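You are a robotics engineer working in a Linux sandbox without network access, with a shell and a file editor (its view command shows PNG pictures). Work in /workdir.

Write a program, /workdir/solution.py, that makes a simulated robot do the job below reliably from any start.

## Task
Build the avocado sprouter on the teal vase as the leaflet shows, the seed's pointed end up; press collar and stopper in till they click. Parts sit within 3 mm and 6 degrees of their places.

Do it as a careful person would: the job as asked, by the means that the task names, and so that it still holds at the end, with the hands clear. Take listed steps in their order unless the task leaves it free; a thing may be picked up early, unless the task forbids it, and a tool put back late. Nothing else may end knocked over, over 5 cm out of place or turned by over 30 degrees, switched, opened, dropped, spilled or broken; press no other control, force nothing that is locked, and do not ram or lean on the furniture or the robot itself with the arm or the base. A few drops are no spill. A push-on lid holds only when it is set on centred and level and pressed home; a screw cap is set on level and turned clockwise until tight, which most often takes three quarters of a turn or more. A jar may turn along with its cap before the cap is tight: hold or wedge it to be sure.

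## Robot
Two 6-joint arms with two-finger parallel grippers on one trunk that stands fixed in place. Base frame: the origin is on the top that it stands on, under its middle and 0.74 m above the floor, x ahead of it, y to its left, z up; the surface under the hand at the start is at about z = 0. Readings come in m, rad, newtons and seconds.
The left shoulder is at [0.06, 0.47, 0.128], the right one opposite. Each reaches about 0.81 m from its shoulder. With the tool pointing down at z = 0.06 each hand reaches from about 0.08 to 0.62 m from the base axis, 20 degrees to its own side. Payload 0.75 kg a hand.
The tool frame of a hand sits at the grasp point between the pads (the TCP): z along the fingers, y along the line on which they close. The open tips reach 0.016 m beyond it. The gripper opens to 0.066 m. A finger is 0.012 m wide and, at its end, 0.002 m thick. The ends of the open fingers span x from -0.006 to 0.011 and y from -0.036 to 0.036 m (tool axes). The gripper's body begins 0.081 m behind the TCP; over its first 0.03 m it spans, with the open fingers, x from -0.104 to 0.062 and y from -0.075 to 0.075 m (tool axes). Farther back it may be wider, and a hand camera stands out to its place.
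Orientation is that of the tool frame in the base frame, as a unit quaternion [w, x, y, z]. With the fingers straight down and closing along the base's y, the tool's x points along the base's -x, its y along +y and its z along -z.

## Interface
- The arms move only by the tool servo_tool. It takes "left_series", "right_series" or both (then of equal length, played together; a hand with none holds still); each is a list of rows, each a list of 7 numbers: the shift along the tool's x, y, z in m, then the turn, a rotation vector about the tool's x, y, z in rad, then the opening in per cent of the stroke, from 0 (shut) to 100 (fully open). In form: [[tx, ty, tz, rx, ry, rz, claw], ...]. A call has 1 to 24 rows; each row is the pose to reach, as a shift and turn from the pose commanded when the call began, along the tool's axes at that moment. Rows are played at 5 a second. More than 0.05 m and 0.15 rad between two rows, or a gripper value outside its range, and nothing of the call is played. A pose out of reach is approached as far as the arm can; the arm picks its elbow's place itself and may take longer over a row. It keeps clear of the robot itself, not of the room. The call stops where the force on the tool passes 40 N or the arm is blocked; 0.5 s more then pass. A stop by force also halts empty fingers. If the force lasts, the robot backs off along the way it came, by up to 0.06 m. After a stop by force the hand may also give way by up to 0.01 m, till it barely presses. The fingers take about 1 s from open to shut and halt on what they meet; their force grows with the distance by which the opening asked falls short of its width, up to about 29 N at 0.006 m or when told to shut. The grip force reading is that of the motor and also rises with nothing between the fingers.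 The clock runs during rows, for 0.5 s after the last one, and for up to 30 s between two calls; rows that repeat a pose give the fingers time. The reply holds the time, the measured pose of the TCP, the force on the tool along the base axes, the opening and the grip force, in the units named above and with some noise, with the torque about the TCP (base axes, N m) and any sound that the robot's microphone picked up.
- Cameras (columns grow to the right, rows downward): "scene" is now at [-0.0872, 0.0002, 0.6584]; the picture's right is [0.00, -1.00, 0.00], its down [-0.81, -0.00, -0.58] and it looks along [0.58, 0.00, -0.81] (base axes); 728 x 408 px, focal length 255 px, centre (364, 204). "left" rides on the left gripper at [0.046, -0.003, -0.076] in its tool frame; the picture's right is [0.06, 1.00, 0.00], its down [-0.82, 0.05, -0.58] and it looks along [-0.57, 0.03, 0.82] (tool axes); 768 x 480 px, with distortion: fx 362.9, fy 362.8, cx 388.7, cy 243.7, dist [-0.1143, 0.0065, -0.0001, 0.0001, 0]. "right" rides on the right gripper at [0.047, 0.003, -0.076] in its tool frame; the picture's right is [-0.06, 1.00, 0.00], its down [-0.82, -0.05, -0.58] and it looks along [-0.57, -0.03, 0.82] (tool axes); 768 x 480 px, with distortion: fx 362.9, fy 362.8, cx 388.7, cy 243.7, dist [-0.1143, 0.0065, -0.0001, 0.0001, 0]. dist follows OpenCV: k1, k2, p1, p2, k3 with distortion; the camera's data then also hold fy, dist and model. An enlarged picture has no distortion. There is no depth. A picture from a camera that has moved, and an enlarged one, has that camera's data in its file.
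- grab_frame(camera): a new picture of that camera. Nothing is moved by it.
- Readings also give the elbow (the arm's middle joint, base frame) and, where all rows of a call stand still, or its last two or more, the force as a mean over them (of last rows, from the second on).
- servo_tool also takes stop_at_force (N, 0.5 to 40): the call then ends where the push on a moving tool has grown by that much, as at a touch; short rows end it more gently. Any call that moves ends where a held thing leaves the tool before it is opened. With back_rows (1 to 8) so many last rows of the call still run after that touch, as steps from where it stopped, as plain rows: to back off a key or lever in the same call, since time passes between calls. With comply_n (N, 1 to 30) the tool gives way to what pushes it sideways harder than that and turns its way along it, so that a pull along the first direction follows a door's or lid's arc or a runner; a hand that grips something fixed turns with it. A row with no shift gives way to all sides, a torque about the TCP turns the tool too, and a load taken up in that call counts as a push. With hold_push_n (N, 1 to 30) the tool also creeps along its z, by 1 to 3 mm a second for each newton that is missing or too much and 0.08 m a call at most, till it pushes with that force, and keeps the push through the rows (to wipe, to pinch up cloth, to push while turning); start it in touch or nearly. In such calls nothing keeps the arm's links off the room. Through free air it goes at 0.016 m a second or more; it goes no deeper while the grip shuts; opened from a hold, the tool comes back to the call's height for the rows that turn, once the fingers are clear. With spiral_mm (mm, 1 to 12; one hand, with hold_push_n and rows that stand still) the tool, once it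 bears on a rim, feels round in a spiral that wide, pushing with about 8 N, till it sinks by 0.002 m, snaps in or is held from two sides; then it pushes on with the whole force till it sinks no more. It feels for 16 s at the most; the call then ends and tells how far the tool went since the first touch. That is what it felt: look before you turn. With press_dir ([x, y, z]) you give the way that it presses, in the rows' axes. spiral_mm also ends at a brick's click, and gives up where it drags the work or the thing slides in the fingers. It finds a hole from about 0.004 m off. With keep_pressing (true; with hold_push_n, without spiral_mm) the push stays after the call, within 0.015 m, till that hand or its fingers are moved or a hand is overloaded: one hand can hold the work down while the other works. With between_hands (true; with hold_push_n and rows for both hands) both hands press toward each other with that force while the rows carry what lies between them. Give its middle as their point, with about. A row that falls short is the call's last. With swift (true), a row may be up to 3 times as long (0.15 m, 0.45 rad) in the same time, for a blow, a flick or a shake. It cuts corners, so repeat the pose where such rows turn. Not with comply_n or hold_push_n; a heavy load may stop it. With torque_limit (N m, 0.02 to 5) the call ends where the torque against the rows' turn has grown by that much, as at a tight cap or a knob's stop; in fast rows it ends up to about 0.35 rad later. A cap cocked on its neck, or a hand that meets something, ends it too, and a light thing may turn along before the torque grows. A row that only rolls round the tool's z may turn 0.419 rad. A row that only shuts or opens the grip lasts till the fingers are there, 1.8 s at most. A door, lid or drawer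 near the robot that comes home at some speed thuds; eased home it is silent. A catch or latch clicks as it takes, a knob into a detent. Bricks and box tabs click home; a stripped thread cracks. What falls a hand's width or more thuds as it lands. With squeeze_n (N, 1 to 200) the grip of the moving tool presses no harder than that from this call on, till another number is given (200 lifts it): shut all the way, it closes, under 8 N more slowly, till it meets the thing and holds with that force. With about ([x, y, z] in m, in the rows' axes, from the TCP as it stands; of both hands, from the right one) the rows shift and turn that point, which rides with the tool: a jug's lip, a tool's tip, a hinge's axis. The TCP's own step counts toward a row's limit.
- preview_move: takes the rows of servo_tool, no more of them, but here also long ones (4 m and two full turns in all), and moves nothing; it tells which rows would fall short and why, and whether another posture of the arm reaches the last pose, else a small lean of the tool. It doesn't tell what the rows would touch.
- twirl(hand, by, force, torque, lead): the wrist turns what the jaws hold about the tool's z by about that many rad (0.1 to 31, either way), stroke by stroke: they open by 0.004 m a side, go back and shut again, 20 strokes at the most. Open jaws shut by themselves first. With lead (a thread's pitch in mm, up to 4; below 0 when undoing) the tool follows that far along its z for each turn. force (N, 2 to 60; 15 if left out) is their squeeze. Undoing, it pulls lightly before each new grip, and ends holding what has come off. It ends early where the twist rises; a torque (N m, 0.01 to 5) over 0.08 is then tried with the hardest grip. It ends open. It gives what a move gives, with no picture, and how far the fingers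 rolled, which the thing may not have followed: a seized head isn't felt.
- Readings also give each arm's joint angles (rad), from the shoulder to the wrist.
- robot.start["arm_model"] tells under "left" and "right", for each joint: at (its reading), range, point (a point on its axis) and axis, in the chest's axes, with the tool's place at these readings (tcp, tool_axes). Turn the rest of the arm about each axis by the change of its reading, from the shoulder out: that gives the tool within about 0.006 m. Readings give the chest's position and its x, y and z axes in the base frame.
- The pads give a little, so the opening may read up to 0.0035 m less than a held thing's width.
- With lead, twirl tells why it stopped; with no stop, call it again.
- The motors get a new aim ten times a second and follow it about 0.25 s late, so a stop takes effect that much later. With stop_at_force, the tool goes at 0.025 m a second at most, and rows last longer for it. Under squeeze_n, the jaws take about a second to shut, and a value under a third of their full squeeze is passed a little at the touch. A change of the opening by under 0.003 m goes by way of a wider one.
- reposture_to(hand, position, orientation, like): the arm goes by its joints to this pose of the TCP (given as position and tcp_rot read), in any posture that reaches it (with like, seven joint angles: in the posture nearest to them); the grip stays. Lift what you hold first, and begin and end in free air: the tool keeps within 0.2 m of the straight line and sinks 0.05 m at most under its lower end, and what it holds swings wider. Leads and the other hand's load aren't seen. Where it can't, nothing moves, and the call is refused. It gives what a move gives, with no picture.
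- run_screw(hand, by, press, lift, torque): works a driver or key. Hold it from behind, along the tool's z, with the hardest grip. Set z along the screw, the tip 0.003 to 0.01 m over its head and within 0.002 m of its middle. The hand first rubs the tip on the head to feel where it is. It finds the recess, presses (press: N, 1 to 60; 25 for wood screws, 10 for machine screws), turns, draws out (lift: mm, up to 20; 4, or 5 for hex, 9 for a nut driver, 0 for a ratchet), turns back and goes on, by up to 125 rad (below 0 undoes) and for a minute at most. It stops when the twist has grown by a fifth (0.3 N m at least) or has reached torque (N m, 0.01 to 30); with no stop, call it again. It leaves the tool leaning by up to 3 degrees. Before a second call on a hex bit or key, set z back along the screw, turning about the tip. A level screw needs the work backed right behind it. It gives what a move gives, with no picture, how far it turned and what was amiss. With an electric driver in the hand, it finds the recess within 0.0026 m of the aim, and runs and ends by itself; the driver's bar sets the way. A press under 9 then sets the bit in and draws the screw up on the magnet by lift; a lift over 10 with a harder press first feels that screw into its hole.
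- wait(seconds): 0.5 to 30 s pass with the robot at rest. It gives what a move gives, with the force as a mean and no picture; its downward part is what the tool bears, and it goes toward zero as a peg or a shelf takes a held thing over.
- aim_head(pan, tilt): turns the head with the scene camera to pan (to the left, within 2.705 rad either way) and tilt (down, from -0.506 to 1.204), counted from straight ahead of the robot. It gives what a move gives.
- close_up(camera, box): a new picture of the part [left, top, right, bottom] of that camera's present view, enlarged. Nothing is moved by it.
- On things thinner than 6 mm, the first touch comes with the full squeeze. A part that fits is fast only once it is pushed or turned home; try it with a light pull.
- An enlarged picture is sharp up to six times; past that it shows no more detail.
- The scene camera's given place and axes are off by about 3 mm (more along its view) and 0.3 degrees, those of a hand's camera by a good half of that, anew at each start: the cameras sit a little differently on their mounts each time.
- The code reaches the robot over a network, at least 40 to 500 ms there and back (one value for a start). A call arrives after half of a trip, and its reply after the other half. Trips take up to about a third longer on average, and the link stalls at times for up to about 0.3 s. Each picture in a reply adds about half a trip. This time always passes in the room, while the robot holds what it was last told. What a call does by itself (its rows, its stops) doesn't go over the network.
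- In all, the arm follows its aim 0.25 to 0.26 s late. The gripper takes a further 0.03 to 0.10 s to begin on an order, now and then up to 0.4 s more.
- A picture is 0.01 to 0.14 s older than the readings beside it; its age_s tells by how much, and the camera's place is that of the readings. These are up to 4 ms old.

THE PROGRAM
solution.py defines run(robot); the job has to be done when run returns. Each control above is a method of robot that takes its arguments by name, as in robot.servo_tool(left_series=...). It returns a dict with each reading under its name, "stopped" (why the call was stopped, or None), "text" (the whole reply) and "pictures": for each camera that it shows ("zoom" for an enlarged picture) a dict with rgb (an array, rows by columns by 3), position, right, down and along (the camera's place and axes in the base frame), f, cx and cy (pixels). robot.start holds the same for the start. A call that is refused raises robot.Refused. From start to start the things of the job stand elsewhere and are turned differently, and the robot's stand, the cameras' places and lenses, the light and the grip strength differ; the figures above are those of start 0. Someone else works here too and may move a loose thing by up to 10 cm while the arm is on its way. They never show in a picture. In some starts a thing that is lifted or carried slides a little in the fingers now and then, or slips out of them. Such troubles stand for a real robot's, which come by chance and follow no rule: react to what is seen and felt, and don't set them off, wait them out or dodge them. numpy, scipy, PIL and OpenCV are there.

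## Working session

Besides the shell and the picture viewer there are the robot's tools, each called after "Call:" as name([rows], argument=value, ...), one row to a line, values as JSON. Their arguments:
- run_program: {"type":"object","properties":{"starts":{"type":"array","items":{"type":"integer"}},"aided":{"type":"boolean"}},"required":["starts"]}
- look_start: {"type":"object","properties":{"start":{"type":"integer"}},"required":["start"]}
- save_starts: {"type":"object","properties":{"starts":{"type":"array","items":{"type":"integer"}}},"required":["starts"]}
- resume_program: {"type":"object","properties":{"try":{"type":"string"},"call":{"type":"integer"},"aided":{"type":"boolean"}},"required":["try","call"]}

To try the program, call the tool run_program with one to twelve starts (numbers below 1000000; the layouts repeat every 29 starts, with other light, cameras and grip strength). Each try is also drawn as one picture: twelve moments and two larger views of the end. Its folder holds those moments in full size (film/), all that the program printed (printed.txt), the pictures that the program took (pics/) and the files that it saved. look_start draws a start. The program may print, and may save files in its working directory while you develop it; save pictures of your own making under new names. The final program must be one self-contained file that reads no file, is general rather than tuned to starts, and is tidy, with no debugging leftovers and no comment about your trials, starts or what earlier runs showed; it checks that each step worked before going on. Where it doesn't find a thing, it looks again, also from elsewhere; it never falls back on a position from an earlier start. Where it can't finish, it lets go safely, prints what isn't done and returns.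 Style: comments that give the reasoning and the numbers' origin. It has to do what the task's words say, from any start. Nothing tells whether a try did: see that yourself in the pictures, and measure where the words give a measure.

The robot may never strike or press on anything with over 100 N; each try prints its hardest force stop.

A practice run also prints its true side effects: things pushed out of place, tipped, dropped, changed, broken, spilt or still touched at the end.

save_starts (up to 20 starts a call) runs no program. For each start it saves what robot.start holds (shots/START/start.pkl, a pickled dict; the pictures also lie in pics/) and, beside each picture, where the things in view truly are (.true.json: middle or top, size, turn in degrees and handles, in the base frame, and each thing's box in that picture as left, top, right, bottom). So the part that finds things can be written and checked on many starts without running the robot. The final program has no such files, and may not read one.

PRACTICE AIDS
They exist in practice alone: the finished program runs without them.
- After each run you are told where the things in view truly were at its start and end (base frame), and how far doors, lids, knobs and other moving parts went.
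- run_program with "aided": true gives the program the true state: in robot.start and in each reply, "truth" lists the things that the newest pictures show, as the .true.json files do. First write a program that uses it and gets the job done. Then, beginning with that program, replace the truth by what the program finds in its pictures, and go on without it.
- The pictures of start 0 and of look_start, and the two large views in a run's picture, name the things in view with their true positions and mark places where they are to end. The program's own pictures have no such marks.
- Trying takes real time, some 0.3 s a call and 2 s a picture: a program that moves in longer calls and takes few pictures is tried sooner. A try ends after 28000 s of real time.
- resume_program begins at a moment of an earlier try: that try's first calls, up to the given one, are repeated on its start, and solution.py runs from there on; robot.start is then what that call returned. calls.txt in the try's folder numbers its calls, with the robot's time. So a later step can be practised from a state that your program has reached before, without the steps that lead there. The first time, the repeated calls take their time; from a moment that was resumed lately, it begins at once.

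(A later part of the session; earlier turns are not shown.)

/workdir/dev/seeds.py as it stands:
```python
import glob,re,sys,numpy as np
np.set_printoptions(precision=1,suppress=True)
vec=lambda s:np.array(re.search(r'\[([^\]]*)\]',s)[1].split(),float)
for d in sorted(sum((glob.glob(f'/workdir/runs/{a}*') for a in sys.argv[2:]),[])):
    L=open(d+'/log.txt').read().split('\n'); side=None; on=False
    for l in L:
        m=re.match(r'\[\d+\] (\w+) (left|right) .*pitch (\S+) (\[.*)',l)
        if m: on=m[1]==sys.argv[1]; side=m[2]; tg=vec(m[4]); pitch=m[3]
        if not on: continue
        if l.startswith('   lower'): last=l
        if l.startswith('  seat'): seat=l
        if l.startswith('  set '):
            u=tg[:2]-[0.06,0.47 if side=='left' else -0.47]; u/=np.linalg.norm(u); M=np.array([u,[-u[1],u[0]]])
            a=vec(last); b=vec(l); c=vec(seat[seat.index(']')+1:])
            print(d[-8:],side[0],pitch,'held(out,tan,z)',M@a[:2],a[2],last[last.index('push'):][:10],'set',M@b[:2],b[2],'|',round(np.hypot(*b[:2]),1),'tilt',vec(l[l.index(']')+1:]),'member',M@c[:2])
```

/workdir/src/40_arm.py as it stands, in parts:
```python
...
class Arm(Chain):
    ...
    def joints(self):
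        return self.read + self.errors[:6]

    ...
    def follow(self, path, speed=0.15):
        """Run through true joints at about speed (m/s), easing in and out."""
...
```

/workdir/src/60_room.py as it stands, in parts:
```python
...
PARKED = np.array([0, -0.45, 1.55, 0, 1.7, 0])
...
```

View /tmp/wall.png

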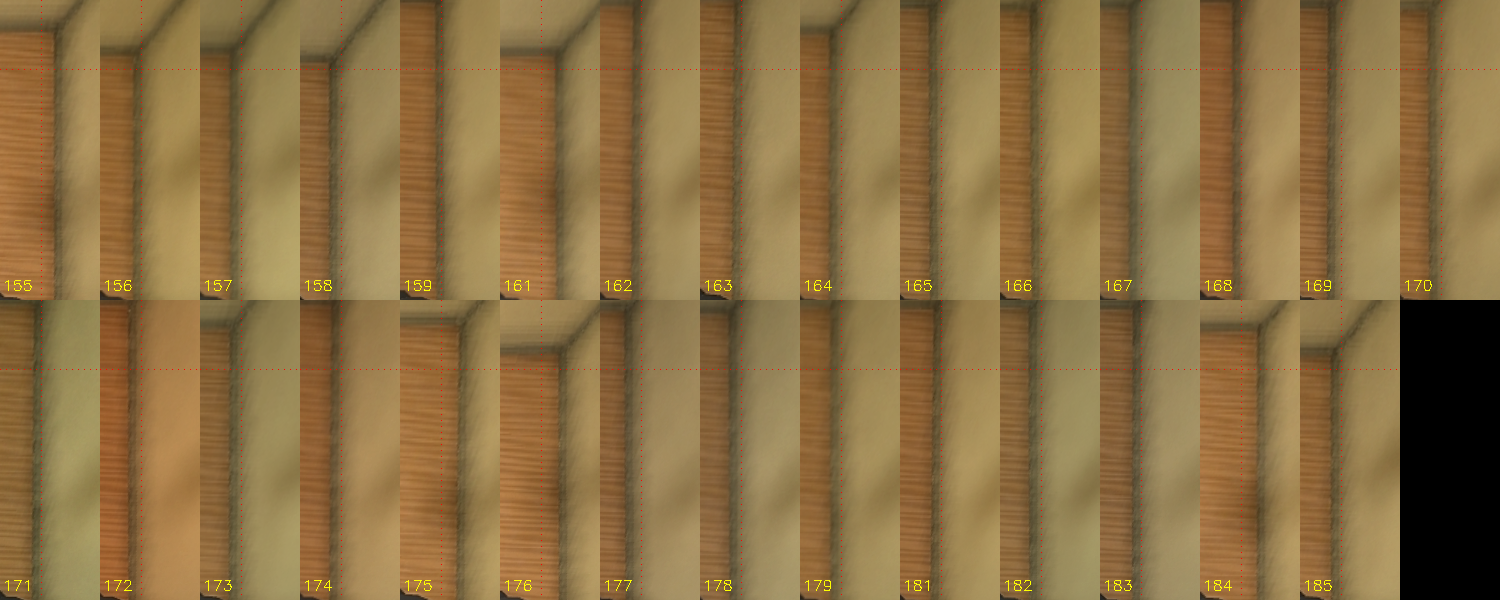

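```bash
cd /workdir && cp dev/seeds.py /tmp/seeds.py && python3 /tmp/seeds.py seed 057 054; grep -h "^final" runs/057_*/log.txt | awk '{print}' | grep seed | cut -c1-70; grep -n "0, -0.3, 0" src/*.py; grep -n "WALL_AHEAD, WALL" src/*.py
```

```text
start121 r 24 held(out,tan,z) [0.5 0.1] -0.2 push 1.4 1 set [0.4 0.3] -0.0 | 0.5 tilt [0.2 0.6] member [0. 0.]
start134 l 18 held(out,tan,z) [ 0.2 -0.1] -0.0 push -0.7  set [ 0.4 -0.3] -0.4 | 0.5 tilt [ 0.1 -0.2] member [0.1 0. ]
start139 l 25 held(out,tan,z) [0.6 0.4] -0.2 push 0.0 1 set [1.1 0.1] -0.0 | 1.1 tilt [ 0.4 -0.5] member [ 0.1 -0.1]
start143 r 28 held(out,tan,z) [0.5 0.1] 0.1 push 0.0 1 set [ 0.6 -0.1] 0.1 | 0.6 tilt [0.4 0.2] member [0. 0.]
start145 r 24 held(out,tan,z) [-0.4  0.1] 0.6 push -1.0  set [-0.1 -0.9] 0.3 | 0.9 tilt [0.2 0.3] member [-0.   0.1]
start146 l 11 held(out,tan,z) [ 0.4 -0.2] -0.0 push 0.0 1 set [ 0.3 -0.5] 0.1 | 0.5 tilt [-0.1 -0. ] member [0.1 0.1]
start155 r 11 held(out,tan,z) [ 0.2 -0.6] -0.7 push 1.4 1 set [ 0.7 -0.2] -0.0 | 0.7 tilt [-0.2  0.1] member [0.3 0.1]
start156 r 16 held(out,tan,z) [0.1 0.2] 0.2 push -0.7  set [0.2 0.6] 0.0 | 0.7 tilt [-0.  0.] member [-0.1 -0.1]
start157 l 9 held(out,tan,z) [ 0.1 -0.4] -0.1 push 0.0 1 set [ 0.1 -0.6] 0.0 | 0.6 tilt [ 0.7 -0.2] member [-0.1 -0. ]
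start158 l 9 held(out,tan,z) [-0.2  0.5] 0.2 push 2.1 1 set [0.1 0.3] -0.1 | 0.3 tilt [ 0.4 -0.2] member [-0.2  0.1]
start159 r 24 held(out,tan,z) [ 0.2 -0.1] 0.1 push 0.9 1 set [0.4 0.5] -0.0 | 0.7 tilt [0.1 0.3] member [0.  0.2]
start161 r 9 held(out,tan,z) [-0.3 -0.3] -0.8 push 0.9 1 set [-0.5  0. ] 0.0 | 0.5 tilt [ 0.1 -0. ] member [ 0.2 -0.1]
start174 r 25 held(out,tan,z) [-0.4  0.1] -0.1 push -0.7  set [-0.5 -0.1] -0.1 | 0.5 tilt [0.1 0.8] member [ 0.1 -0. ]
start175 l 9 held(out,tan,z) [0.3 0. ] -0.1 push 0.9 1 set [0.4 0.1] 0.0 | 0.4 tilt [0.4 0.1] member [-0.1 -0. ]
start176 r 17 held(out,tan,z) [ 0.2 -0. ] -0.5 push -3.3  set [ 0.9 -0.1] 0.2 | 0.9 tilt [-0.   0.1] member [-0.1  0.1]
start177 r 25 held(out,tan,z) [0.2 0.2] 0.2 push -1.8  set [ 0.8 -0.2] 0.3 | 0.9 tilt [0.1 0.2] member [-0.   0.1]
start178 l 18 held(out,tan,z) [-0.6  0.5] 0.5 push 0.0 1 set [-0.1  0.2] -0.3 | 0.2 tilt [-0.2  0.6] member [-0.1 -0.1]
start179 r 24 held(out,tan,z) [ 0.4 -0.7] -0.1 push 0.0 1 set [ 0.9 -0.7] -0.2 | 1.2 tilt [0.1 0.6] member [0.2 0.1]
start181 l 18 held(out,tan,z) [-0.2 -0.2] 0.3 push 1.1 1 set [ 0.1 -0.3] 0.1 | 0.3 tilt [ 0.2 -0. ] member [-0.  -0.1]
start182 r 25 held(out,tan,z) [ 0.7 -0.8] -0.0 push 0.0 1 set [ 1.1 -0.9] 0.2 | 1.4 tilt [0.2 0.5] member [0. 0.]
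start183 l 17 held(out,tan,z) [0.3 0.1] -0.2 push -0.9  set [ 0.9 -0.3] -0.6 | 0.9 tilt [-0.1 -0.2] member [ 0.3 -0.3]
start184 r 11 held(out,tan,z) [-1.  -0.1] -0.4 push 0.7 1 set [-0.9  0. ] -0.2 | 0.9 tilt [0.  0.6] member [ 0.  -0.1]
start185 r 17 held(out,tan,z) [-0.2 -0. ] 0.7 push 0.4 1 set [0.3 0.3] -0.1 | 0.4 tilt [-0.   0.3] member [0. 0.]
final seed [-1.  -0.4 -0.7] [0.3 0.3] 0.77 | mine [332.8  71.5 144. ] 
final seed [-0.2 -1.  -0.3] [0.1 0.2] 0.76 | mine [330.3 100.5 144.3] 
final seed [-0.2  1.   0.2] [ 0.5 -0. ] 0.72 | mine [207.2  77.  145.1
final seed [-0.4  1.2  0. ] [0.3 0.1] 0.72 | mine [292.2  74.8 145.5] 
final seed [-0.5 -0.6 -0.4] [0.5 0.2] 0.69 | mine [304.8 149.1 144. ] 
final seed [-0.1  0.6  0.4] [0.7 0.1] 0.66 | mine [275.2  89.8 145.2] 
final seed [-0.8 -1.2 -0.5] [ 0.5 -0.1] 0.69 | mine [299.7  48.5 144.3
final seed [0.1 0.6 0.5] [1.1 0.2] 0.81 | mine [305.1  86.3 145. ] 1.1
final seed [-0.4 -1.5 -0.5] [0.2 0.1] 0.71 | mine [318.4  85.5 143.9] 
final seed [-5.1  2.3  0.7] [-20.7  31. ] 0.0 | mine [151.8  -6.5 145.
final seed [-0.4  0.2  0.1] [ 0.5 -0. ] 0.38 | mine [137.2  86.2 145. 
src/80_scout.py:198:            arm.follow([arm.joints + [0, -0.3, 0, 0, 0, 0], PARKED])
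src/60_room.py:8:WALL_AHEAD, WALL_RIGHT = 0.61, -0.605  # the table stands in a corner of the room
```

```bash
cd /workdir && python3 - <<'E'
def sub(f,a,b):
    s=open(f).read(); assert s.count(a)==1,a; open(f,'w').write(s.replace(a,b))
sub('src/80_scout.py',"""            arm.follow([arm.joints + [0, -0.3, 0, 0, 0, 0], PARKED])
""","""            # The hand rises before it swings aside, but the upper arm leans no farther back
            # than upright for that, or its elbow would meet the wall.
            lift = np.clip(arm.joints[1], 0, 0.3)
            arm.follow([arm.joints - [0, lift, 0, 0, 0, 0], PARKED])
""")
sub('src/60_room.py',"""WALL_AHEAD, WALL_RIGHT = 0.61, -0.605  # the table stands in a corner of the room
""","""# The table stands in a corner of the room; these are the nearest that its walls may be.
WALL_AHEAD, WALL_RIGHT = 0.61, -0.605
""")
E
./mk.sh; grep -n "follow(\|glide(\|\.play(\|servo(" src/*.py | grep -v "def "
```

```text
src/40_arm.py:202:            self.servo(self.rows(batch))
src/40_arm.py:230:        self.play(aims)
src/40_arm.py:238:        self.follow(self.inverse(now_p + np.outer(shares, p - now_p),
src/40_arm.py:247:                self.servo([[*map(float, step * k), 0, 0, 0, self.claw]
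src/40_arm.py:293:        self.play(aims)
src/40_arm.py:309:        self.play([self.aim] * 3)
src/80_scout.py:31:            arm.follow(across, speed)
src/80_scout.py:33:            arm.follow(down, speed / 2)
src/80_scout.py:35:            arm.follow(np.r_[across, down], speed)
src/80_scout.py:201:            arm.follow([arm.joints - [0, lift, 0, 0, 0, 0], PARKED])
src/90_job.py:147:        arm.glide(near, R)
src/90_job.py:149:        arm.glide(p + 1.5 * MM * UP, R, 0.025)
src/90_job.py:159:        arm.glide(arm.pose[0] + (lift_over(room, found) + 20 * MM) * UP, R)
src/90_job.py:188:            arm.play([arm.read + lead] * 2)
src/90_job.py:196:        arm.glide(arm.pose[0] - R[:, 2] * standoff(shape), R, 0.03)
src/90_job.py:205:        arm.glide(p + 5 * MM * UP, R, 0.025)
src/90_job.py:244:        arm.glide(p + UP * (rise + 10 * MM), R)
src/90_job.py:250:        arm.glide(*arm.forward(entry), 0.025)
src/90_job.py:262:        arm.glide(arm.pose[0] + UP * (rise + 10 * MM), R, 0.025)
src/90_job.py:275:        arm.glide(p + 8 * MM * UP, R, 0.025)
src/90_job.py:279:        arm.glide(summit + 25 * MM * UP - tip, R, 0.025)
```

Call:
run_program(starts=[180,60,1005,186,187,188,189,190,191,192,193,194])

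```text
start 180: the program ran to its end; ended at 654 s after 357 calls; force stops 0; side effects: none; picture: runs/059_start180/film.png
truly, at the start (base frame, m): sprouting vase middle [0.248, 0.066, 0.056], turned 78.0 degrees; seed cradle middle [0.111, -0.137, 0.011], turned -168.0 degrees; avocado seed middle [0.256, -0.267, 0.027], turned 90.0 degrees; glass dome middle [0.119, 0.019, 0.042], turned 131.0 degrees; cork collar middle [0.383, -0.219, 0.011], turned 93.0 degrees; vent stopper middle [0.103, -0.227, 0.013], turned -89.0 degrees; sprouter leaflet middle [0.483, 0.117, 0.133], turned -98.0 degrees; sprouter parts tray middle [0.222, -0.17, 0.007], turned -90.0 degrees
truly, at the end (base frame, m): sprouting vase middle [0.248, 0.066, 0.056], turned 78.0 degrees; seed cradle middle [0.248, 0.066, 0.126], turned 88.0 degrees; avocado seed middle [0.249, 0.067, 0.145], turned 92.0 degrees; glass dome middle [0.247, 0.067, 0.167], turned 161.0 degrees; cork collar middle [0.248, 0.066, 0.115], turned 137.0 degrees; vent stopper middle [0.247, 0.067, 0.211], turned -149.0 degrees
[48] collar right 0.82 pitch 17 [0.247 0.068 0.104]
[54] Setback: the collar is no longer where it was
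[68] collar right 0.83 pitch 17 [0.246 0.068 0.104]
[111] press
[119]    heard snap stopped None
[123] cradle right 1.03 pitch 12 [0.251 0.07  0.118]
[167] seed right 0.91 pitch 16 [0.249 0.07  0.123]
[203]   peck failed seed [0.2 1.2 0.2]
[233] dome left 0.3 pitch 10 [0.249 0.069 0.125]
[273] stopper right 4.1 pitch -42 [ 0.1  -0.08  0.  ]
[307] stopper left 0.79 pitch 18 [0.248 0.07  0.199]
[347] press
[354]    heard snap stopped None
The sprouter is built.

start 60: the program ran to its end; ended at 624 s after 350 calls; force stops 0; side effects: none; picture: runs/059_start60/film.png
truly, at the start (base frame, m): sprouting vase middle [0.204, 0.077, 0.056], turned 73.0 degrees; seed cradle middle [0.184, -0.033, 0.01], turned -63.0 degrees; avocado seed middle [0.417, -0.289, 0.022], turned 138.0 degrees; glass dome middle [0.246, -0.398, 0.042], turned 156.0 degrees; cork collar middle [0.257, -0.22, 0.016], turned 124.0 degrees; vent stopper middle [0.101, -0.18, 0.012], turned -116.0 degrees; sprouter leaflet middle [0.504, 0.031, 0.133], turned -93.0 degrees; sprouter parts tray middle [0.222, -0.22, 0.007], turned -90.0 degrees
truly, at the end (base frame, m): sprouting vase middle [0.204, 0.077, 0.056], turned 73.0 degrees; seed cradle middle [0.204, 0.078, 0.126], turned -29.0 degrees; avocado seed middle [0.2, 0.081, 0.144], turned -167.0 degrees; glass dome middle [0.204, 0.078, 0.167], turned 166.0 degrees; cork collar middle [0.204, 0.077, 0.115], turned 153.0 degrees; vent stopper middle [0.204, 0.078, 0.211], turned -119.0 degrees
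[54] collar right 0.91 pitch 18 [0.206 0.075 0.104]
[91]    heard snap stopped None
[97] cradle left 0.69 pitch 10 [0.208 0.075 0.117]
[107] Setback: the cradle is no longer where it was
[121] cradle left 0.61 pitch 10 [0.206 0.075 0.117]
[157] seed right 0.81 pitch 17 [0.208 0.075 0.123]
[194]   peck failed seed [-1.   0.9 -0. ]
[218] dome right 1.02 pitch 17 [0.207 0.076 0.126]
[270] Setback: the vase is no longer where it was
[282] dome left 0.29 pitch 18 [0.206 0.075 0.126]
[293] stopper left 1.14 pitch 25 [0.208 0.076 0.199]
[336] press
[345]    heard snap, pop stopped None
[346]    heard snap stopped None
The sprouter is built.

start 1005: the program ran to its end; ended at 627 s after 333 calls; force stops 0; side effects: none; picture: runs/059_start1005/film.png
truly, at the start (base frame, m): sprouting vase middle [0.208, 0.058, 0.056], turned -178.0 degrees; seed cradle middle [0.3, -0.342, 0.01], turned -123.0 degrees; avocado seed middle [0.394, -0.308, 0.022], turned 164.0 degrees; glass dome middle [0.376, 0.127, 0.042], turned 157.0 degrees; cork collar middle [0.277, -0.099, 0.016], turned -167.0 degrees; vent stopper middle [0.159, -0.335, 0.012], turned -10.0 degrees; sprouter leaflet middle [0.533, -0.086, 0.133], turned -91.0 degrees; sprouter parts tray middle [0.272, -0.17, 0.007], turned -90.0 degrees
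truly, at the end (base frame, m): sprouting vase middle [0.208, 0.057, 0.056], turned -178.0 degrees; seed cradle middle [0.207, 0.058, 0.126], turned -79.0 degrees; avocado seed middle [0.208, 0.059, 0.145], turned -137.0 degrees; glass dome middle [0.207, 0.059, 0.167], turned 129.0 degrees; cork collar middle [0.208, 0.057, 0.115], turned -151.0 degrees; vent stopper middle [0.207, 0.059, 0.211], turned -9.0 degrees
[50] collar right 0.75 pitch 17 [0.208 0.057 0.104]
[85]    heard snap stopped None
[93] cradle right 0.8 pitch 10 [0.21  0.058 0.116]
[133] seed right 0.76 pitch 18 [0.21  0.058 0.123]
[178] dome left 0.28 pitch 10 [0.209 0.058 0.125]
[215] stopper right 10.55 pitch -43 [ 0.132 -0.08   0.013]
[249] stopper right 5.2 pitch -34 [ 0.12 -0.08  0.  ]
[283] stopper left 0.69 pitch 17 [0.209 0.059 0.2  ]
[320] press
[330]    heard snap stopped None
The sprouter is built.

start 186: the program ran to its end; ended at 514 s after 292 calls; force stops 0; side effects: none; picture: runs/059_start186/film.png
truly, at the start (base frame, m): sprouting vase middle [0.297, 0.06, 0.056], turned 36.0 degrees; seed cradle middle [0.177, 0.006, 0.01], turned 160.0 degrees; avocado seed middle [0.256, -0.259, 0.027], turned -116.0 degrees; glass dome middle [0.255, -0.083, 0.047], turned 131.0 degrees; cork collar middle [0.165, -0.087, 0.016], turned 173.0 degrees; vent stopper middle [0.119, -0.216, 0.012], turned 90.0 degrees; sprouter leaflet middle [0.502, 0.065, 0.133], turned -93.0 degrees; sprouter parts tray middle [0.222, -0.17, 0.007], turned -90.0 degrees
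truly, at the end (base frame, m): sprouting vase middle [0.297, 0.06, 0.056], turned 36.0 degrees; seed cradle middle [0.296, 0.059, 0.126], turned 175.0 degrees; avocado seed middle [0.297, 0.059, 0.145], turned -131.0 degrees; glass dome middle [0.297, 0.059, 0.167], turned 146.0 degrees; cork collar middle [0.297, 0.06, 0.115], turned 157.0 degrees; vent stopper middle [0.297, 0.059, 0.211], turned 150.0 degrees
[57] Setback: the collar is no longer where it was
[70] collar left 0.89 pitch 17 [0.29  0.06  0.104]
[109] press
[118]    heard snap stopped None
[122] cradle left 0.6 pitch 10 [0.294 0.061 0.117]
[162] seed right 0.96 pitch 16 [0.295 0.061 0.123]
[208] dome left 0.35 pitch 18 [0.294 0.062 0.125]
[250] stopper right 1.58 pitch 25 [0.295 0.06  0.2  ]
[284]    heard snap stopped None
The sprouter is built.

start 187: the program ran to its end; ended at 830 s after 389 calls; force stops 0; side effects: none; picture: runs/059_start187/film.png
truly, at the start (base frame, m): sprouting vase middle [0.165, 0.163, 0.056], turned -160.0 degrees; seed cradle middle [0.331, 0.018, 0.01], turned -96.0 degrees; avocado seed middle [0.329, -0.231, 0.022], turned 5.0 degrees; glass dome middle [0.075, -0.257, 0.042], turned -131.0 degrees; cork collar middle [0.22, -0.21, 0.016], turned 101.0 degrees; vent stopper middle [-0.023, -0.08, 0.012], turned -138.0 degrees; sprouter leaflet middle [0.498, 0.064, 0.133], turned -86.0 degrees; sprouter parts tray middle [0.222, -0.17, 0.007], turned -90.0 degrees
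truly, at the end (base frame, m): sprouting vase middle [0.165, 0.163, 0.056], turned -160.0 degrees; seed cradle middle [0.165, 0.163, 0.126], turned -118.0 degrees; avocado seed middle [0.165, 0.162, 0.145], turned 79.0 degrees; glass dome middle [0.165, 0.164, 0.167], turned -114.0 degrees; cork collar middle [0.165, 0.163, 0.115], turned 116.0 degrees; vent stopper middle [0.165, 0.164, 0.211], turned 59.0 degrees
[55] collar right 2.06 pitch 10 [0.22 0.02 0.  ]
[87] collar left 0.63 pitch 10 [0.164 0.161 0.104]
[121] press
[131]    heard snap stopped None
[135] cradle left 0.62 pitch 10 [0.167 0.163 0.117]
[174] seed right 2.11 pitch 3 [0.14 0.02 0.  ]
[205] seed left 0.57 pitch 10 [0.167 0.163 0.123]
[245] dome right 1.78 pitch -5 [0.12 0.   0.  ]
[277] dome left 0.27 pitch 10 [0.167 0.163 0.125]
[318] stopper right 2.87 pitch -12 [0.12 0.   0.  ]
[354] stopper left 0.7 pitch 10 [0.166 0.164 0.199]
[383]    heard snap stopped None
The sprouter is built.

start 188: the program ran to its end; ended at 672 s after 384 calls; force stops 0; side effects: none; picture: runs/059_start188/film.png
truly, at the start (base frame, m): sprouting vase middle [0.287, 0.084, 0.056], turned 162.0 degrees; seed cradle middle [0.146, -0.09, 0.01], turned -89.0 degrees; avocado seed middle [0.232, -0.338, 0.022], turned -133.0 degrees; glass dome middle [0.405, -0.011, 0.042], turned 152.0 degrees; cork collar middle [0.434, -0.096, 0.011], turned 87.0 degrees; vent stopper middle [0.22, -0.192, 0.012], turned 180.0 degrees; sprouter parts tray middle [0.322, -0.17, 0.007], turned -78.0 degrees; sprouter leaflet middle [0.598, 0.06, 0.133], turned -88.0 degrees
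truly, at the end (base frame, m): sprouting vase middle [0.287, 0.084, 0.056], turned 162.0 degrees; seed cradle middle [0.287, 0.085, 0.126], turned -75.0 degrees; avocado seed middle [0.287, 0.086, 0.145], turned 150.0 degrees; glass dome middle [0.286, 0.085, 0.167], turned -180.0 degrees; cork collar middle [0.287, 0.084, 0.115], turned 142.0 degrees; vent stopper middle [0.286, 0.085, 0.211], turned -104.0 degrees
[54] collar right 0.96 pitch 18 [0.282 0.083 0.104]
[91] press
[100]    heard snap stopped None
[106] cradle left 0.65 pitch 17 [0.285 0.084 0.118]
[144] seed right 1.35 pitch 25 [0.285 0.085 0.123]
[184]   peck failed seed [0.9 1.3 0.4]
[204]   peck failed seed [ 1.7 -0.5  2.7]
[227] dome left 0.37 pitch 18 [0.285 0.085 0.125]
[247]    heard None stopped stopped in row 7 (left hand): the held thing left the tool; the commanded pose is now the measured one
[247] Setback: the left arm was stopped: stopped in row 7 (left hand): the held thing left the tool; the commanded pose is now the measured one
[260] dome left 0.42 pitch 18 [0.282 0.083 0.126]
[300] stopper right 2.19 pitch 2 [ 0.12 -0.08  0.  ]
[331] stopper left 0.71 pitch 9 [0.284 0.086 0.199]
[370] press
[380]    heard snap stopped None
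The sprouter is built.

start 189: the program ran to its end; ended at 591 s after 318 calls; force stops 0; side effects: none; picture: runs/059_start189/film.png
truly, at the start (base frame, m): sprouting vase middle [0.375, 0.06, 0.056], turned 18.0 degrees; seed cradle middle [0.214, -0.012, 0.01], turned 117.0 degrees; avocado seed middle [0.122, -0.117, 0.022], turned 85.0 degrees; glass dome middle [0.421, -0.057, 0.042], turned -90.0 degrees; cork collar middle [0.312, -0.375, 0.011], turned 84.0 degrees; vent stopper middle [0.46, -0.284, 0.012], turned -139.0 degrees; sprouter parts tray middle [0.322, -0.22, 0.007], turned -90.0 degrees; sprouter leaflet middle [0.582, -0.024, 0.133], turned -90.0 degrees
truly, at the end (base frame, m): sprouting vase middle [0.375, 0.06, 0.056], turned 18.0 degrees; seed cradle middle [0.374, 0.06, 0.126], turned 133.0 degrees; avocado seed middle [0.374, 0.061, 0.145], turned 114.0 degrees; glass dome middle [0.374, 0.06, 0.167], turned -105.0 degrees; cork collar middle [0.375, 0.06, 0.115], turned 83.0 degrees; vent stopper middle [0.374, 0.06, 0.211], turned -81.0 degrees; sprouter parts tray middle [0.322, -0.22, 0.007], turned -90.0 degrees
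[55] collar right 1.37 pitch 25 [0.375 0.06  0.104]
[93] press
[101]    heard snap stopped None
[106] cradle left 0.65 pitch 17 [0.377 0.06  0.118]
[148] seed left 0.68 pitch 18 [0.377 0.059 0.123]
[196] dome left 0.82 pitch 25 [0.377 0.059 0.125]
[223]    heard pop stopped None
[237]    heard snap stopped None
[244] stopper right 2.15 pitch 10 [0.24 0.   0.  ]
[278] stopper left 0.78 pitch 17 [0.377 0.059 0.199]
[311]    heard snap stopped None
The sprouter is built.

start 190: the program ran to its end; ended at 606 s after 339 calls; force stops 0; side effects: none; picture: runs/059_start190/film.png
truly, at the start (base frame, m): sprouting vase middle [0.166, 0.046, 0.056], turned -44.0 degrees; seed cradle middle [0.261, -0.251, 0.015], turned 45.0 degrees; avocado seed middle [0.358, -0.26, 0.022], turned -91.0 degrees; glass dome middle [0.173, -0.381, 0.042], turned 75.0 degrees; cork collar middle [0.073, -0.167, 0.011], turned -3.0 degrees; vent stopper middle [0.037, -0.234, 0.012], turned -9.0 degrees; sprouter parts tray middle [0.222, -0.22, 0.007], turned -90.0 degrees; sprouter leaflet middle [0.501, -0.075, 0.133], turned -94.0 degrees
truly, at the end (base frame, m): sprouting vase middle [0.166, 0.046, 0.056], turned -44.0 degrees; seed cradle middle [0.165, 0.045, 0.126], turned 74.0 degrees; avocado seed middle [0.165, 0.045, 0.145], turned -46.0 degrees; glass dome middle [0.165, 0.046, 0.167], turned 45.0 degrees; cork collar middle [0.166, 0.046, 0.115], turned -18.0 degrees; vent stopper middle [0.165, 0.046, 0.211], turned 36.0 degrees
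[56] collar right 0.78 pitch 10 [0.157 0.046 0.104]
[90]    heard snap stopped None
[97] cradle right 0.73 pitch 10 [0.16  0.047 0.117]
[138] seed right 0.7 pitch 9 [0.16  0.047 0.123]
[178]   peck failed seed [-0.6 -1.9 -0.3]
[197]   peck failed seed [ 0.3  1.1 -0.7]
[218] dome right 2.4 pitch -20 [ 0.26 -0.04  0.  ]
[251] dome left 0.31 pitch 10 [0.16  0.046 0.125]
[292] stopper right 1.19 pitch 18 [0.159 0.047 0.199]
[327] press
[335]    heard snap stopped None
The sprouter is built.

start 191: the program ran to its end; ended at 724 s after 380 calls; force stops 0; side effects: none; picture: runs/059_start191/film.png
truly, at the start (base frame, m): sprouting vase middle [0.306, 0.083, 0.056], turned -33.0 degrees; seed cradle middle [0.098, -0.246, 0.01], turned 176.0 degrees; avocado seed middle [0.209, -0.135, 0.022], turned 94.0 degrees; glass dome middle [0.342, -0.251, 0.047], turned 78.0 degrees; cork collar middle [0.344, -0.09, 0.016], turned 124.0 degrees; vent stopper middle [0.264, -0.329, 0.012], turned 28.0 degrees; sprouter parts tray middle [0.322, -0.17, 0.007], turned -90.0 degrees; sprouter leaflet middle [0.587, -0.038, 0.133], turned -97.0 degrees
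truly, at the end (base frame, m): sprouting vase middle [0.306, 0.083, 0.056], turned -33.0 degrees; seed cradle middle [0.306, 0.083, 0.126], turned -69.0 degrees; avocado seed middle [0.306, 0.082, 0.145], turned 79.0 degrees; glass dome middle [0.306, 0.083, 0.167], turned 78.0 degrees; cork collar middle [0.306, 0.083, 0.115], turned 141.0 degrees; vent stopper middle [0.306, 0.083, 0.211], turned 98.0 degrees
[53] collar left 0.88 pitch 17 [0.298 0.084 0.104]
[89] press
[98]    heard snap stopped None
[102] cradle right 1.37 pitch 25 [0.3   0.084 0.117]
[110] Setback: the cradle is no longer where it was
[124] cradle right 1.96 pitch 25 [0.297 0.084 0.117]
[167] seed left 1.01 pitch 19 [0.3   0.084 0.122]
[229] dome right 1.47 pitch 25 [0.3   0.084 0.125]
[285] stopper right 2.14 pitch 2 [ 0.14 -0.08  0.  ]
[320] stopper left 0.7 pitch 16 [0.299 0.084 0.199]
[366] press
[375]    heard snap, pop stopped None
[376]    heard snap stopped None
The sprouter is built.

start 192: the program ran to its end; ended at 620 s after 340 calls; force stops 0; side effects: none; picture: runs/059_start192/film.png
truly, at the start (base frame, m): sprouting vase middle [0.336, 0.157, 0.056], turned -152.0 degrees; seed cradle middle [0.446, -0.279, 0.01], turned -174.0 degrees; avocado seed middle [0.391, -0.007, 0.022], turned -116.0 degrees; glass dome middle [0.347, -0.257, 0.047], turned 6.0 degrees; cork collar middle [0.356, -0.118, 0.016], turned -90.0 degrees; vent stopper middle [0.153, -0.148, 0.012], turned -137.0 degrees; sprouter parts tray middle [0.322, -0.17, 0.007], turned -90.0 degrees; sprouter leaflet middle [0.582, 0.011, 0.133], turned -90.0 degrees
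truly, at the end (base frame, m): sprouting vase middle [0.336, 0.157, 0.056], turned -152.0 degrees; seed cradle middle [0.336, 0.157, 0.126], turned -84.0 degrees; avocado seed middle [0.336, 0.157, 0.145], turned -101.0 degrees; glass dome middle [0.336, 0.158, 0.167], turned 81.0 degrees; cork collar middle [0.336, 0.157, 0.115], turned -74.0 degrees; vent stopper middle [0.336, 0.158, 0.211], turned -108.0 degrees
[55] collar left 1.06 pitch 25 [0.337 0.159 0.104]
[100] press
[110]    heard snap stopped None
[114] cradle right 1.94 pitch 10 [0.16 0.   0.  ]
[150] cradle left 0.57 pitch 8 [0.34  0.161 0.118]
[189] seed left 0.64 pitch 18 [0.34  0.16  0.123]
[232] dome right 1.58 pitch 10 [0.16 0.   0.  ]
[264] dome left 0.27 pitch 10 [0.34  0.161 0.126]
[298] stopper left 0.85 pitch 25 [0.339 0.162 0.2  ]
[334]    heard snap stopped None
The sprouter is built.

start 193: the program ran to its end; ended at 692 s after 374 calls; force stops 0; side effects: none; picture: runs/059_start193/film.png
truly, at the start (base frame, m): sprouting vase middle [0.208, 0.058, 0.056], turned -178.0 degrees; seed cradle middle [0.3, -0.342, 0.01], turned -123.0 degrees; avocado seed middle [0.394, -0.308, 0.022], turned 164.0 degrees; glass dome middle [0.376, 0.127, 0.042], turned 157.0 degrees; cork collar middle [0.277, -0.099, 0.016], turned -167.0 degrees; vent stopper middle [0.159, -0.335, 0.012], turned -10.0 degrees; sprouter leaflet middle [0.533, -0.086, 0.133], turned -91.0 degrees; sprouter parts tray middle [0.272, -0.17, 0.007], turned -90.0 degrees
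truly, at the end (base frame, m): sprouting vase middle [0.208, 0.058, 0.056], turned -178.0 degrees; seed cradle middle [0.208, 0.058, 0.126], turned -80.0 degrees; avocado seed middle [0.208, 0.058, 0.145], turned -140.0 degrees; glass dome middle [0.208, 0.058, 0.167], turned 128.0 degrees; cork collar middle [0.208, 0.058, 0.115], turned -152.0 degrees; vent stopper middle [0.208, 0.058, 0.211], turned -26.0 degrees
[50] collar right 0.76 pitch 18 [0.208 0.057 0.104]
[93] press
[103]    heard snap stopped None
[108] cradle right 0.8 pitch 10 [0.209 0.057 0.118]
[149] seed right 0.74 pitch 18 [0.209 0.057 0.123]
[155] Setback: the seed is no longer where it was
[167] seed right 0.72 pitch 17 [0.208 0.057 0.123]
[213] dome left 0.28 pitch 10 [0.209 0.057 0.125]
[250] stopper right 10.49 pitch -43 [ 0.132 -0.08   0.013]
[283] ["right hand out of reach, approached as far as the arm can: row 7 (row 7: the arm would meet the robot's body; short by 0.006 m and 0.0 rad)"]
[283] Setback: the right arm was stopped: out of reach
[294] stopper right 4.0 pitch -42 [0.36 0.02 0.  ]
[326] stopper left 0.68 pitch 16 [0.209 0.058 0.199]
[362] press
[371]    heard snap stopped None
The sprouter is built.

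start 194: the program ran to its end; ended at 488 s after 269 calls; force stops 0; side effects: none; picture: runs/059_start194/film.png
truly, at the start (base frame, m): sprouting vase middle [0.223, 0.042, 0.056], turned 128.0 degrees; seed cradle middle [0.316, -0.076, 0.015], turned -54.0 degrees; avocado seed middle [0.391, -0.001, 0.022], turned -70.0 degrees; glass dome middle [0.23, -0.348, 0.042], turned 82.0 degrees; cork collar middle [0.364, 0.079, 0.011], turned 73.0 degrees; vent stopper middle [0.477, -0.23, 0.012], turned 33.0 degrees; sprouter parts tray middle [0.322, -0.17, 0.007], turned -90.0 degrees; sprouter leaflet middle [0.58, 0.027, 0.133], turned -91.0 degrees
truly, at the end (base frame, m): sprouting vase middle [0.223, 0.042, 0.056], turned 128.0 degrees; seed cradle middle [0.223, 0.041, 0.126], turned -69.0 degrees; avocado seed middle [0.222, 0.042, 0.145], turned -85.0 degrees; glass dome middle [0.223, 0.041, 0.167], turned 68.0 degrees; cork collar middle [0.223, 0.042, 0.115], turned 42.0 degrees; vent stopper middle [0.223, 0.041, 0.211], turned 78.0 degrees
[53] collar left 0.65 pitch 10 [0.221 0.04  0.104]
[88]    heard snap stopped None
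[93] cradle right 0.75 pitch 10 [0.224 0.041 0.117]
[131] seed left 0.63 pitch 18 [0.223 0.04  0.123]
[177] dome right 0.77 pitch 17 [0.224 0.04  0.125]
[218] stopper right 0.89 pitch 17 [0.223 0.039 0.199]
[258] press
[265]    heard snap stopped None
The sprouter is built.
```

```bash
cd /workdir && grep -v "^     q " runs/059_start60/log.txt | sed -n '/\[157\]/,$p' | cut -c1-150 | head -90; ls runs/059_start60/dbg_2[0-9]*.jpg | xargs -n1 basename | tr '\n' ' '; cat mont.py
```

```text
[157] seed right 0.81 pitch 17 [0.208 0.075 0.123]
  route right 0.1 0.025 1 3 1
  confirm vase zoom_on 0.75
  confirm seed look_at 0.94
  confirm dome zoom_on 0.71
  confirm stopper zoom_on 0.87
learn right 0.94 29 moved [ 0.1  0.1 -0.2] [ 0.02  0.01 -0.04] rms 0.31 0.35
    seed [0.98, 0.68, 0.56, 0.71, 0.72, 0.99]
  standoff [ 0.2  0.1 -0.1] [0.01 0.01 1.  ] 0.99 | mine [ 417.2 -292.5   22. ] 0.8
    nudge [-1.3  0.3 -1. ] err [ 1.2 -0.4  0.8] want [ 0.   0.   3.8  6.6 -1.8] got [-0.3  0.4  0.1  0.6  0.5] F [1.9 0.4 1.3]
  arrive [-0.5 -1.6  1.1]
    nudge [ 0.5  1.2 -0.8] err [ 0.3  0.6 -0.4] want [  0.    0.    6.2   8.3 -16.5] got [  3.6   0.4   8.2  -0.1 -23.5] F [2.9 0.8 0.5]
  width 0.0307
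      refit 0.94 0.96
  load [-0.   0.1 -0.1] [ 0.   0.2 -0. ] 0.94 0.0307 | mine [ 416.4 -291.4   39.3] 1.7
  direct 0.55
  route right 0.1 0.025 1 3 3
      refit 0.99 0.96
  load [0.2 0.1 0.1] [ 0.1  0.2 -0. ] 0.99 0.0306 | mine [206.1  78.2 163.4] 2.3
      refit 0.7 0.73
  seat cradle [207.8  75.9  -0.2] 0.7 [-0.   0.1 -0. ] 0.82 | mine [207.6  76.1 126. ] 0.0
    nudge [ 0.3 -2.7  1. ] err [ 0.8  0.3 -1.6] want [ 0.   0.   0.  -4.2 11.1] got [-4.4 -0.5  1.2  3.7  7.8] F [1.5 5.7 0.3]
      refit 0.99 0.99
  load [-0.  -0.   0.1] [ 0.   0.2 -0. ] 0.99 0.0306 | mine [207.2  75.9 163.4] 0.2
      refit 0.73 0.74
  seat cradle [207.9  75.7   0.1] 0.73 [-0.1  0.1 -0. ] 0.8 | mine [207.5  76.1 126.2] 0.1
  peck seed 0.0006 0.0011
   lower [-0.4 -0.2 14.4] tilt 0.2 push -0.3 1
    nudge [ 0.2  0.1 -3. ] err [-0.4  0.6  1.3] want [  0.    0.   10.1  -0.6 -10.6] got [ -2.7  -0.9   8.1   8.8 -10.6] F [1.8 8.  2.9]
   lower [-0.6  0.5 12.7] tilt 0.5 push 0.0 1
    nudge [ 0.3 -0.2 -3. ] err [ 0.7 -0.9 -0.8] want [ 0.   0.   9.8 -1.5 -9.1] got [-2.4 -0.2 12.3  0.7 -8.5] F [ 2.3 10.   2.7]
   lower [ 0.4 -0.6  8.9] tilt 0.5 push 0.0 1
    nudge [-0.2  0.3 -3. ] err [0.2 0.3 1.2] want [  0.    0.   10.3   1.3 -11.5] got [ 0.5  0.3  6.1 -0.6 -8.7] F [1.7 7.6 0.9]
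   lower [ 0.4 -0.   7.1] tilt 0.5 push -1.1 1
    nudge [-0.2  0.  -3. ] err [ 0.2 -0.6 -1.5] want [  0.    0.   10.    1.  -10.1] got [ -0.4  -0.6  15.6   0.6 -13.2] F [2.8 9.7 3.5]
   lower [ 0.4 -0.7  2.6] tilt 0.5 push 0.6 1
    nudge [-0.2  0.3 -2.6] err [0.3 0.  2.1] want [  0.    0.    9.1   1.3 -10.7] got [ 0.2 -0.4  2.8 -0.6 -4.6] F [2.  6.4 1.3]
   lower [ 0.5 -0.3  2.1] tilt 0.4 push -1.6 1
    nudge [-0.3  0.2 -2.1] err [0.3 0.1 2.2] want [ 0.   0.   7.2  1.4 -7.9] got [-0.  -0.2  0.4  0.3 -1.5] F [2.  3.5 1. ]
   lower [ 0.5 -0.   2.2] tilt 0.5 push -1.9 1
    nudge [-0.3  0.  -2.2] err [ 0.1 -0.3 -0.9] want [ 0.   0.   7.4  1.2 -7.5] got [  0.   -0.5  11.2   0.1 -10.3] F [3.4 7.7 2. ]
   lower [ 0.4 -0.3 -0.9] tilt 0.5 push 0.0 1
      refit 0.95 0.95
  load [-0.  0. -0.] [-0.   0.1  0. ] 0.95 0.0306 | mine [208.   75.7 148. ] 0.5
      refit 0.69 0.7
  seat cradle [207.7  75.6   0.7] 0.69 [-0.2  0.3 -0.1] 0.82 | mine [207.4  76.  126.8] 0.0
  resight [ 0.4 -0.3  3.1] [ 0.4 -0.3  2.5]
    nudge [-0.3 -0.2 -0.3] err [ 0.2 -0.1  0.2] want [0.  0.  0.7 1.1 0.3] got [ 0.1 -0.4  0.8 -0.1  0.3] F [2.7 7.1 1.1]
   lower [ 0.3 -0.5  2.4] tilt 0.5 push -0.9 1
    nudge [-0.1  0.3 -2.4] err [-1.   1.1 -0.6] want [ 0.   0.   8.2  1.  -9.7] got [  0.   -0.6  12.2   7.  -17.6] F [3.1 9.4 4.8]
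   lower [-0.9  0.9 -0.6] tilt 0.9 push 1.7 1
[194]   peck failed seed [-1.   0.9 -0. ]
    nudge [ 0.7 -0.7 13.5] err [-0.2 -0.8 -2.5] want [  0.    0.  -45.9  -4.8  49.6] got [  0.2  -1.  -36.7  -5.5  44.1] F [-0.6 -3.  -4.5]
    nudge [0.3 0.5 5.2] err [-0.3 -0.3  0.9] want [  0.    0.  -16.9  -0.9  14.6] got [ -0.3  -0.3 -19.6   0.7  19.2] F [-1.5 -2.8 -5.6]
      refit 0.99 0.97
  load [-0.  -0.   0.1] [ 0.   0.1 -0. ] 0.99 0.0306 | mine [207.4  75.7 162.5] 0.6
      refit 0.71 0.75
  seat cradle [207.8  75.7   0.2] 0.71 [-0.1  0.1 -0.1] 0.79 | mine [207.4  76.  126.3] 0.0
  peck seed 0.0012 0.0015
   lower [-0.3 -0.3 13.5] tilt 0.6 push -5.9 1
    nudge [ 0.1  0.1 -3. ] err [0.2 0.8 1.3] want [  0.    0.   10.2  -0.3 -10.9] got [ -0.1  -0.2   7.2  -0.  -11.7] F [2.7 9.6 2.2]
   lower [ 0.   0.7 11.7] tilt 0.6 push 0.2 1
    nudge [-0.  -0.3 -3. ] err [-0.3 -0.3 -2. ] want [ 0.   0.   9.7 -0.2 -8.2] got [  0.6  -0.7  17.2  -0.8 -14.2] F [ 2.6 11.1  2.8]
   lower [-0.2  0.   6.8] tilt 0.6 push 0.8 1
    nudge [ 0.1 -0.  -3. ] err [-0.  -0.2  0.5] want [  0.    0.   10.1  -0.4 -10.5] got [-0.2 -0.1  8.4 -0.  -7.8] F [2.8 7.6 1.3]
   lower [-0.1 -0.2  4.3] tilt 0.6 push -0.7 1
    nudge [ 0.1  0.1 -3. ] err [0.  0.2 0.8] want [  0.    0.   10.2  -0.1 -11.1] got [ -0.2  -0.9   9.5   0.7 -11.2] F [2.2 9.4 2.6]
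   lower [-0.   0.1  2. ] tilt 0.6 push 0.0 1
    nudge [ 0. -0. -2.] err [-0.1 -0.1  0.6] want [ 0.   0.   6.9 -0.1 -7. ] got [ 0.1 -0.6  5.7  0.  -5. ] F [2.3 9.5 2. ]
   lower [-0.1 -0.1  0.6] tilt 0.6 push 0.0 1
      refit 0.95 0.95
  load [ 0. -0. -0.] [-0.   0.1  0. ] 0.95 0.0306 | mine [207.4  75.7 149.7] 0.6
      refit 0.71 0.72
  seat cradle [207.6  75.3   0.9] 0.71 [-0.2  0.3 -0.1] 0.84 | mine [207.2  75.7 127. ] 0.0
  resight [-0.1 -0.1  4.6] [-0.1  0.   4. ]
    nudge [-0.2 -0.9 -1.5] err [-0.1  0.7 -0.8] want [ 0.   0.   4.2 -0.3 -0.5] got [ 0.4 -0.1  7.6  0.1 -6.8] F [ 2.4 10.2  1.3]
    nudge [ 0.  -0.5  0.1] err [-0.2 -1.1 -0.3] want [ 0.   0.   0.  -0.8  2.2] got [-0.  -0.9  0.6 -1.4  6.6] F [ 0.8  1.  -2.3]
   lower [-0.5 -1.8  1.6] tilt 0.6 push -4.3 1
    nudge [ 0.3  0.9 -1.6] err [1.  0.7 1.1] want [  0.    0.    6.3   0.1 -10.9] got [  0.3   0.    3.3  -4.1 -12.2] F [2.2 9.3 0.7]
   lower [ 0.7 -0.2  1.1] tilt 0.4 push -1.3 1
    nudge [-0.4  0.1 -1.2] err [ 0.3 -0.1  1.2] want [ 0.   0.   4.1  1.7 -4.3] got [ 0.2 -0.1  0.2  0.  -0.1] F [1.4 6.3 0.8]
   lower [ 0.6 -0.2  1.1] tilt 0.4 push -1.2 1
    nudge [-0.3  0.1 -1.2] err [0.3 0.1 0.4] want [ 0.   0.   4.1  1.5 -4.4] got [-0.3 -0.1  3.1  1.2 -4. ] F [2.2 9.  1.1]
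   lower [ 0.6 -0.   0.3] tilt 0.5 push -0.9 1
      refit 0.64 0.66
  seat cradle [207.7  75.6   0.5] 0.64 [-0.2  0.4 -0.2] 0.82 | mine [207.4  76.2 126.5] 0.0
      refit 0.95 0.7
  set [ 0.7 -0.1 -0.4] [-0.1  0.1] 1.0 | mine [208.1  76.1 144.9] 0.1
  route right 0.1 0.025 3 3 1
  confirm vase zoom_on 0.74
dbg_205_load.jpg dbg_205_seat.jpg dbg_215_seat.jpg dbg_215_set.jpg dbg_227_standoff.jpg dbg_239_load.jpg dbg_244_load.jpg dbg_244_seat.jpg dbg_252_load.jpg dbg_252_seat.jpg dbg_270_seat.jpg dbg_280_find.jpg dbg_281_find.jpg dbg_291_seat.jpg dbg_291_set.jpg import sys,cv2,numpy as np
def mont(files,out,cols=2,scale=1.0,label=True):
    ims=[cv2.imread(f) if isinstance(f,str) else f for f in files]
    h=max(i.shape[0] for i in ims); w=max(i.shape[1] for i in ims)
    rows=(len(ims)+cols-1)//cols
    M=np.zeros((rows*h,cols*w,3),np.uint8)
    for k,i in enumerate(ims):
        i=i.copy()
        if label and isinstance(files[k],str): cv2.putText(i,'/'.join(files[k].split('/')[-3:]),(3,int(14/min(scale,1))),0,0.45/min(scale,1),(0,255,255),max(1,int(1/scale)))
        M[k//cols*h:k//cols*h+i.shape[0],k%cols*w:k%cols*w+i.shape[1]]=i
    if scale!=1: M=cv2.resize(M,None,fx=scale,fy=scale,interpolation=cv2.INTER_AREA if scale<1 else cv2.INTER_CUBIC)
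    cv2.imwrite(out,M)
if __name__=='__main__':
    mont(sys.argv[4:],sys.argv[1],int(sys.argv[2]),float(sys.argv[3]))
```

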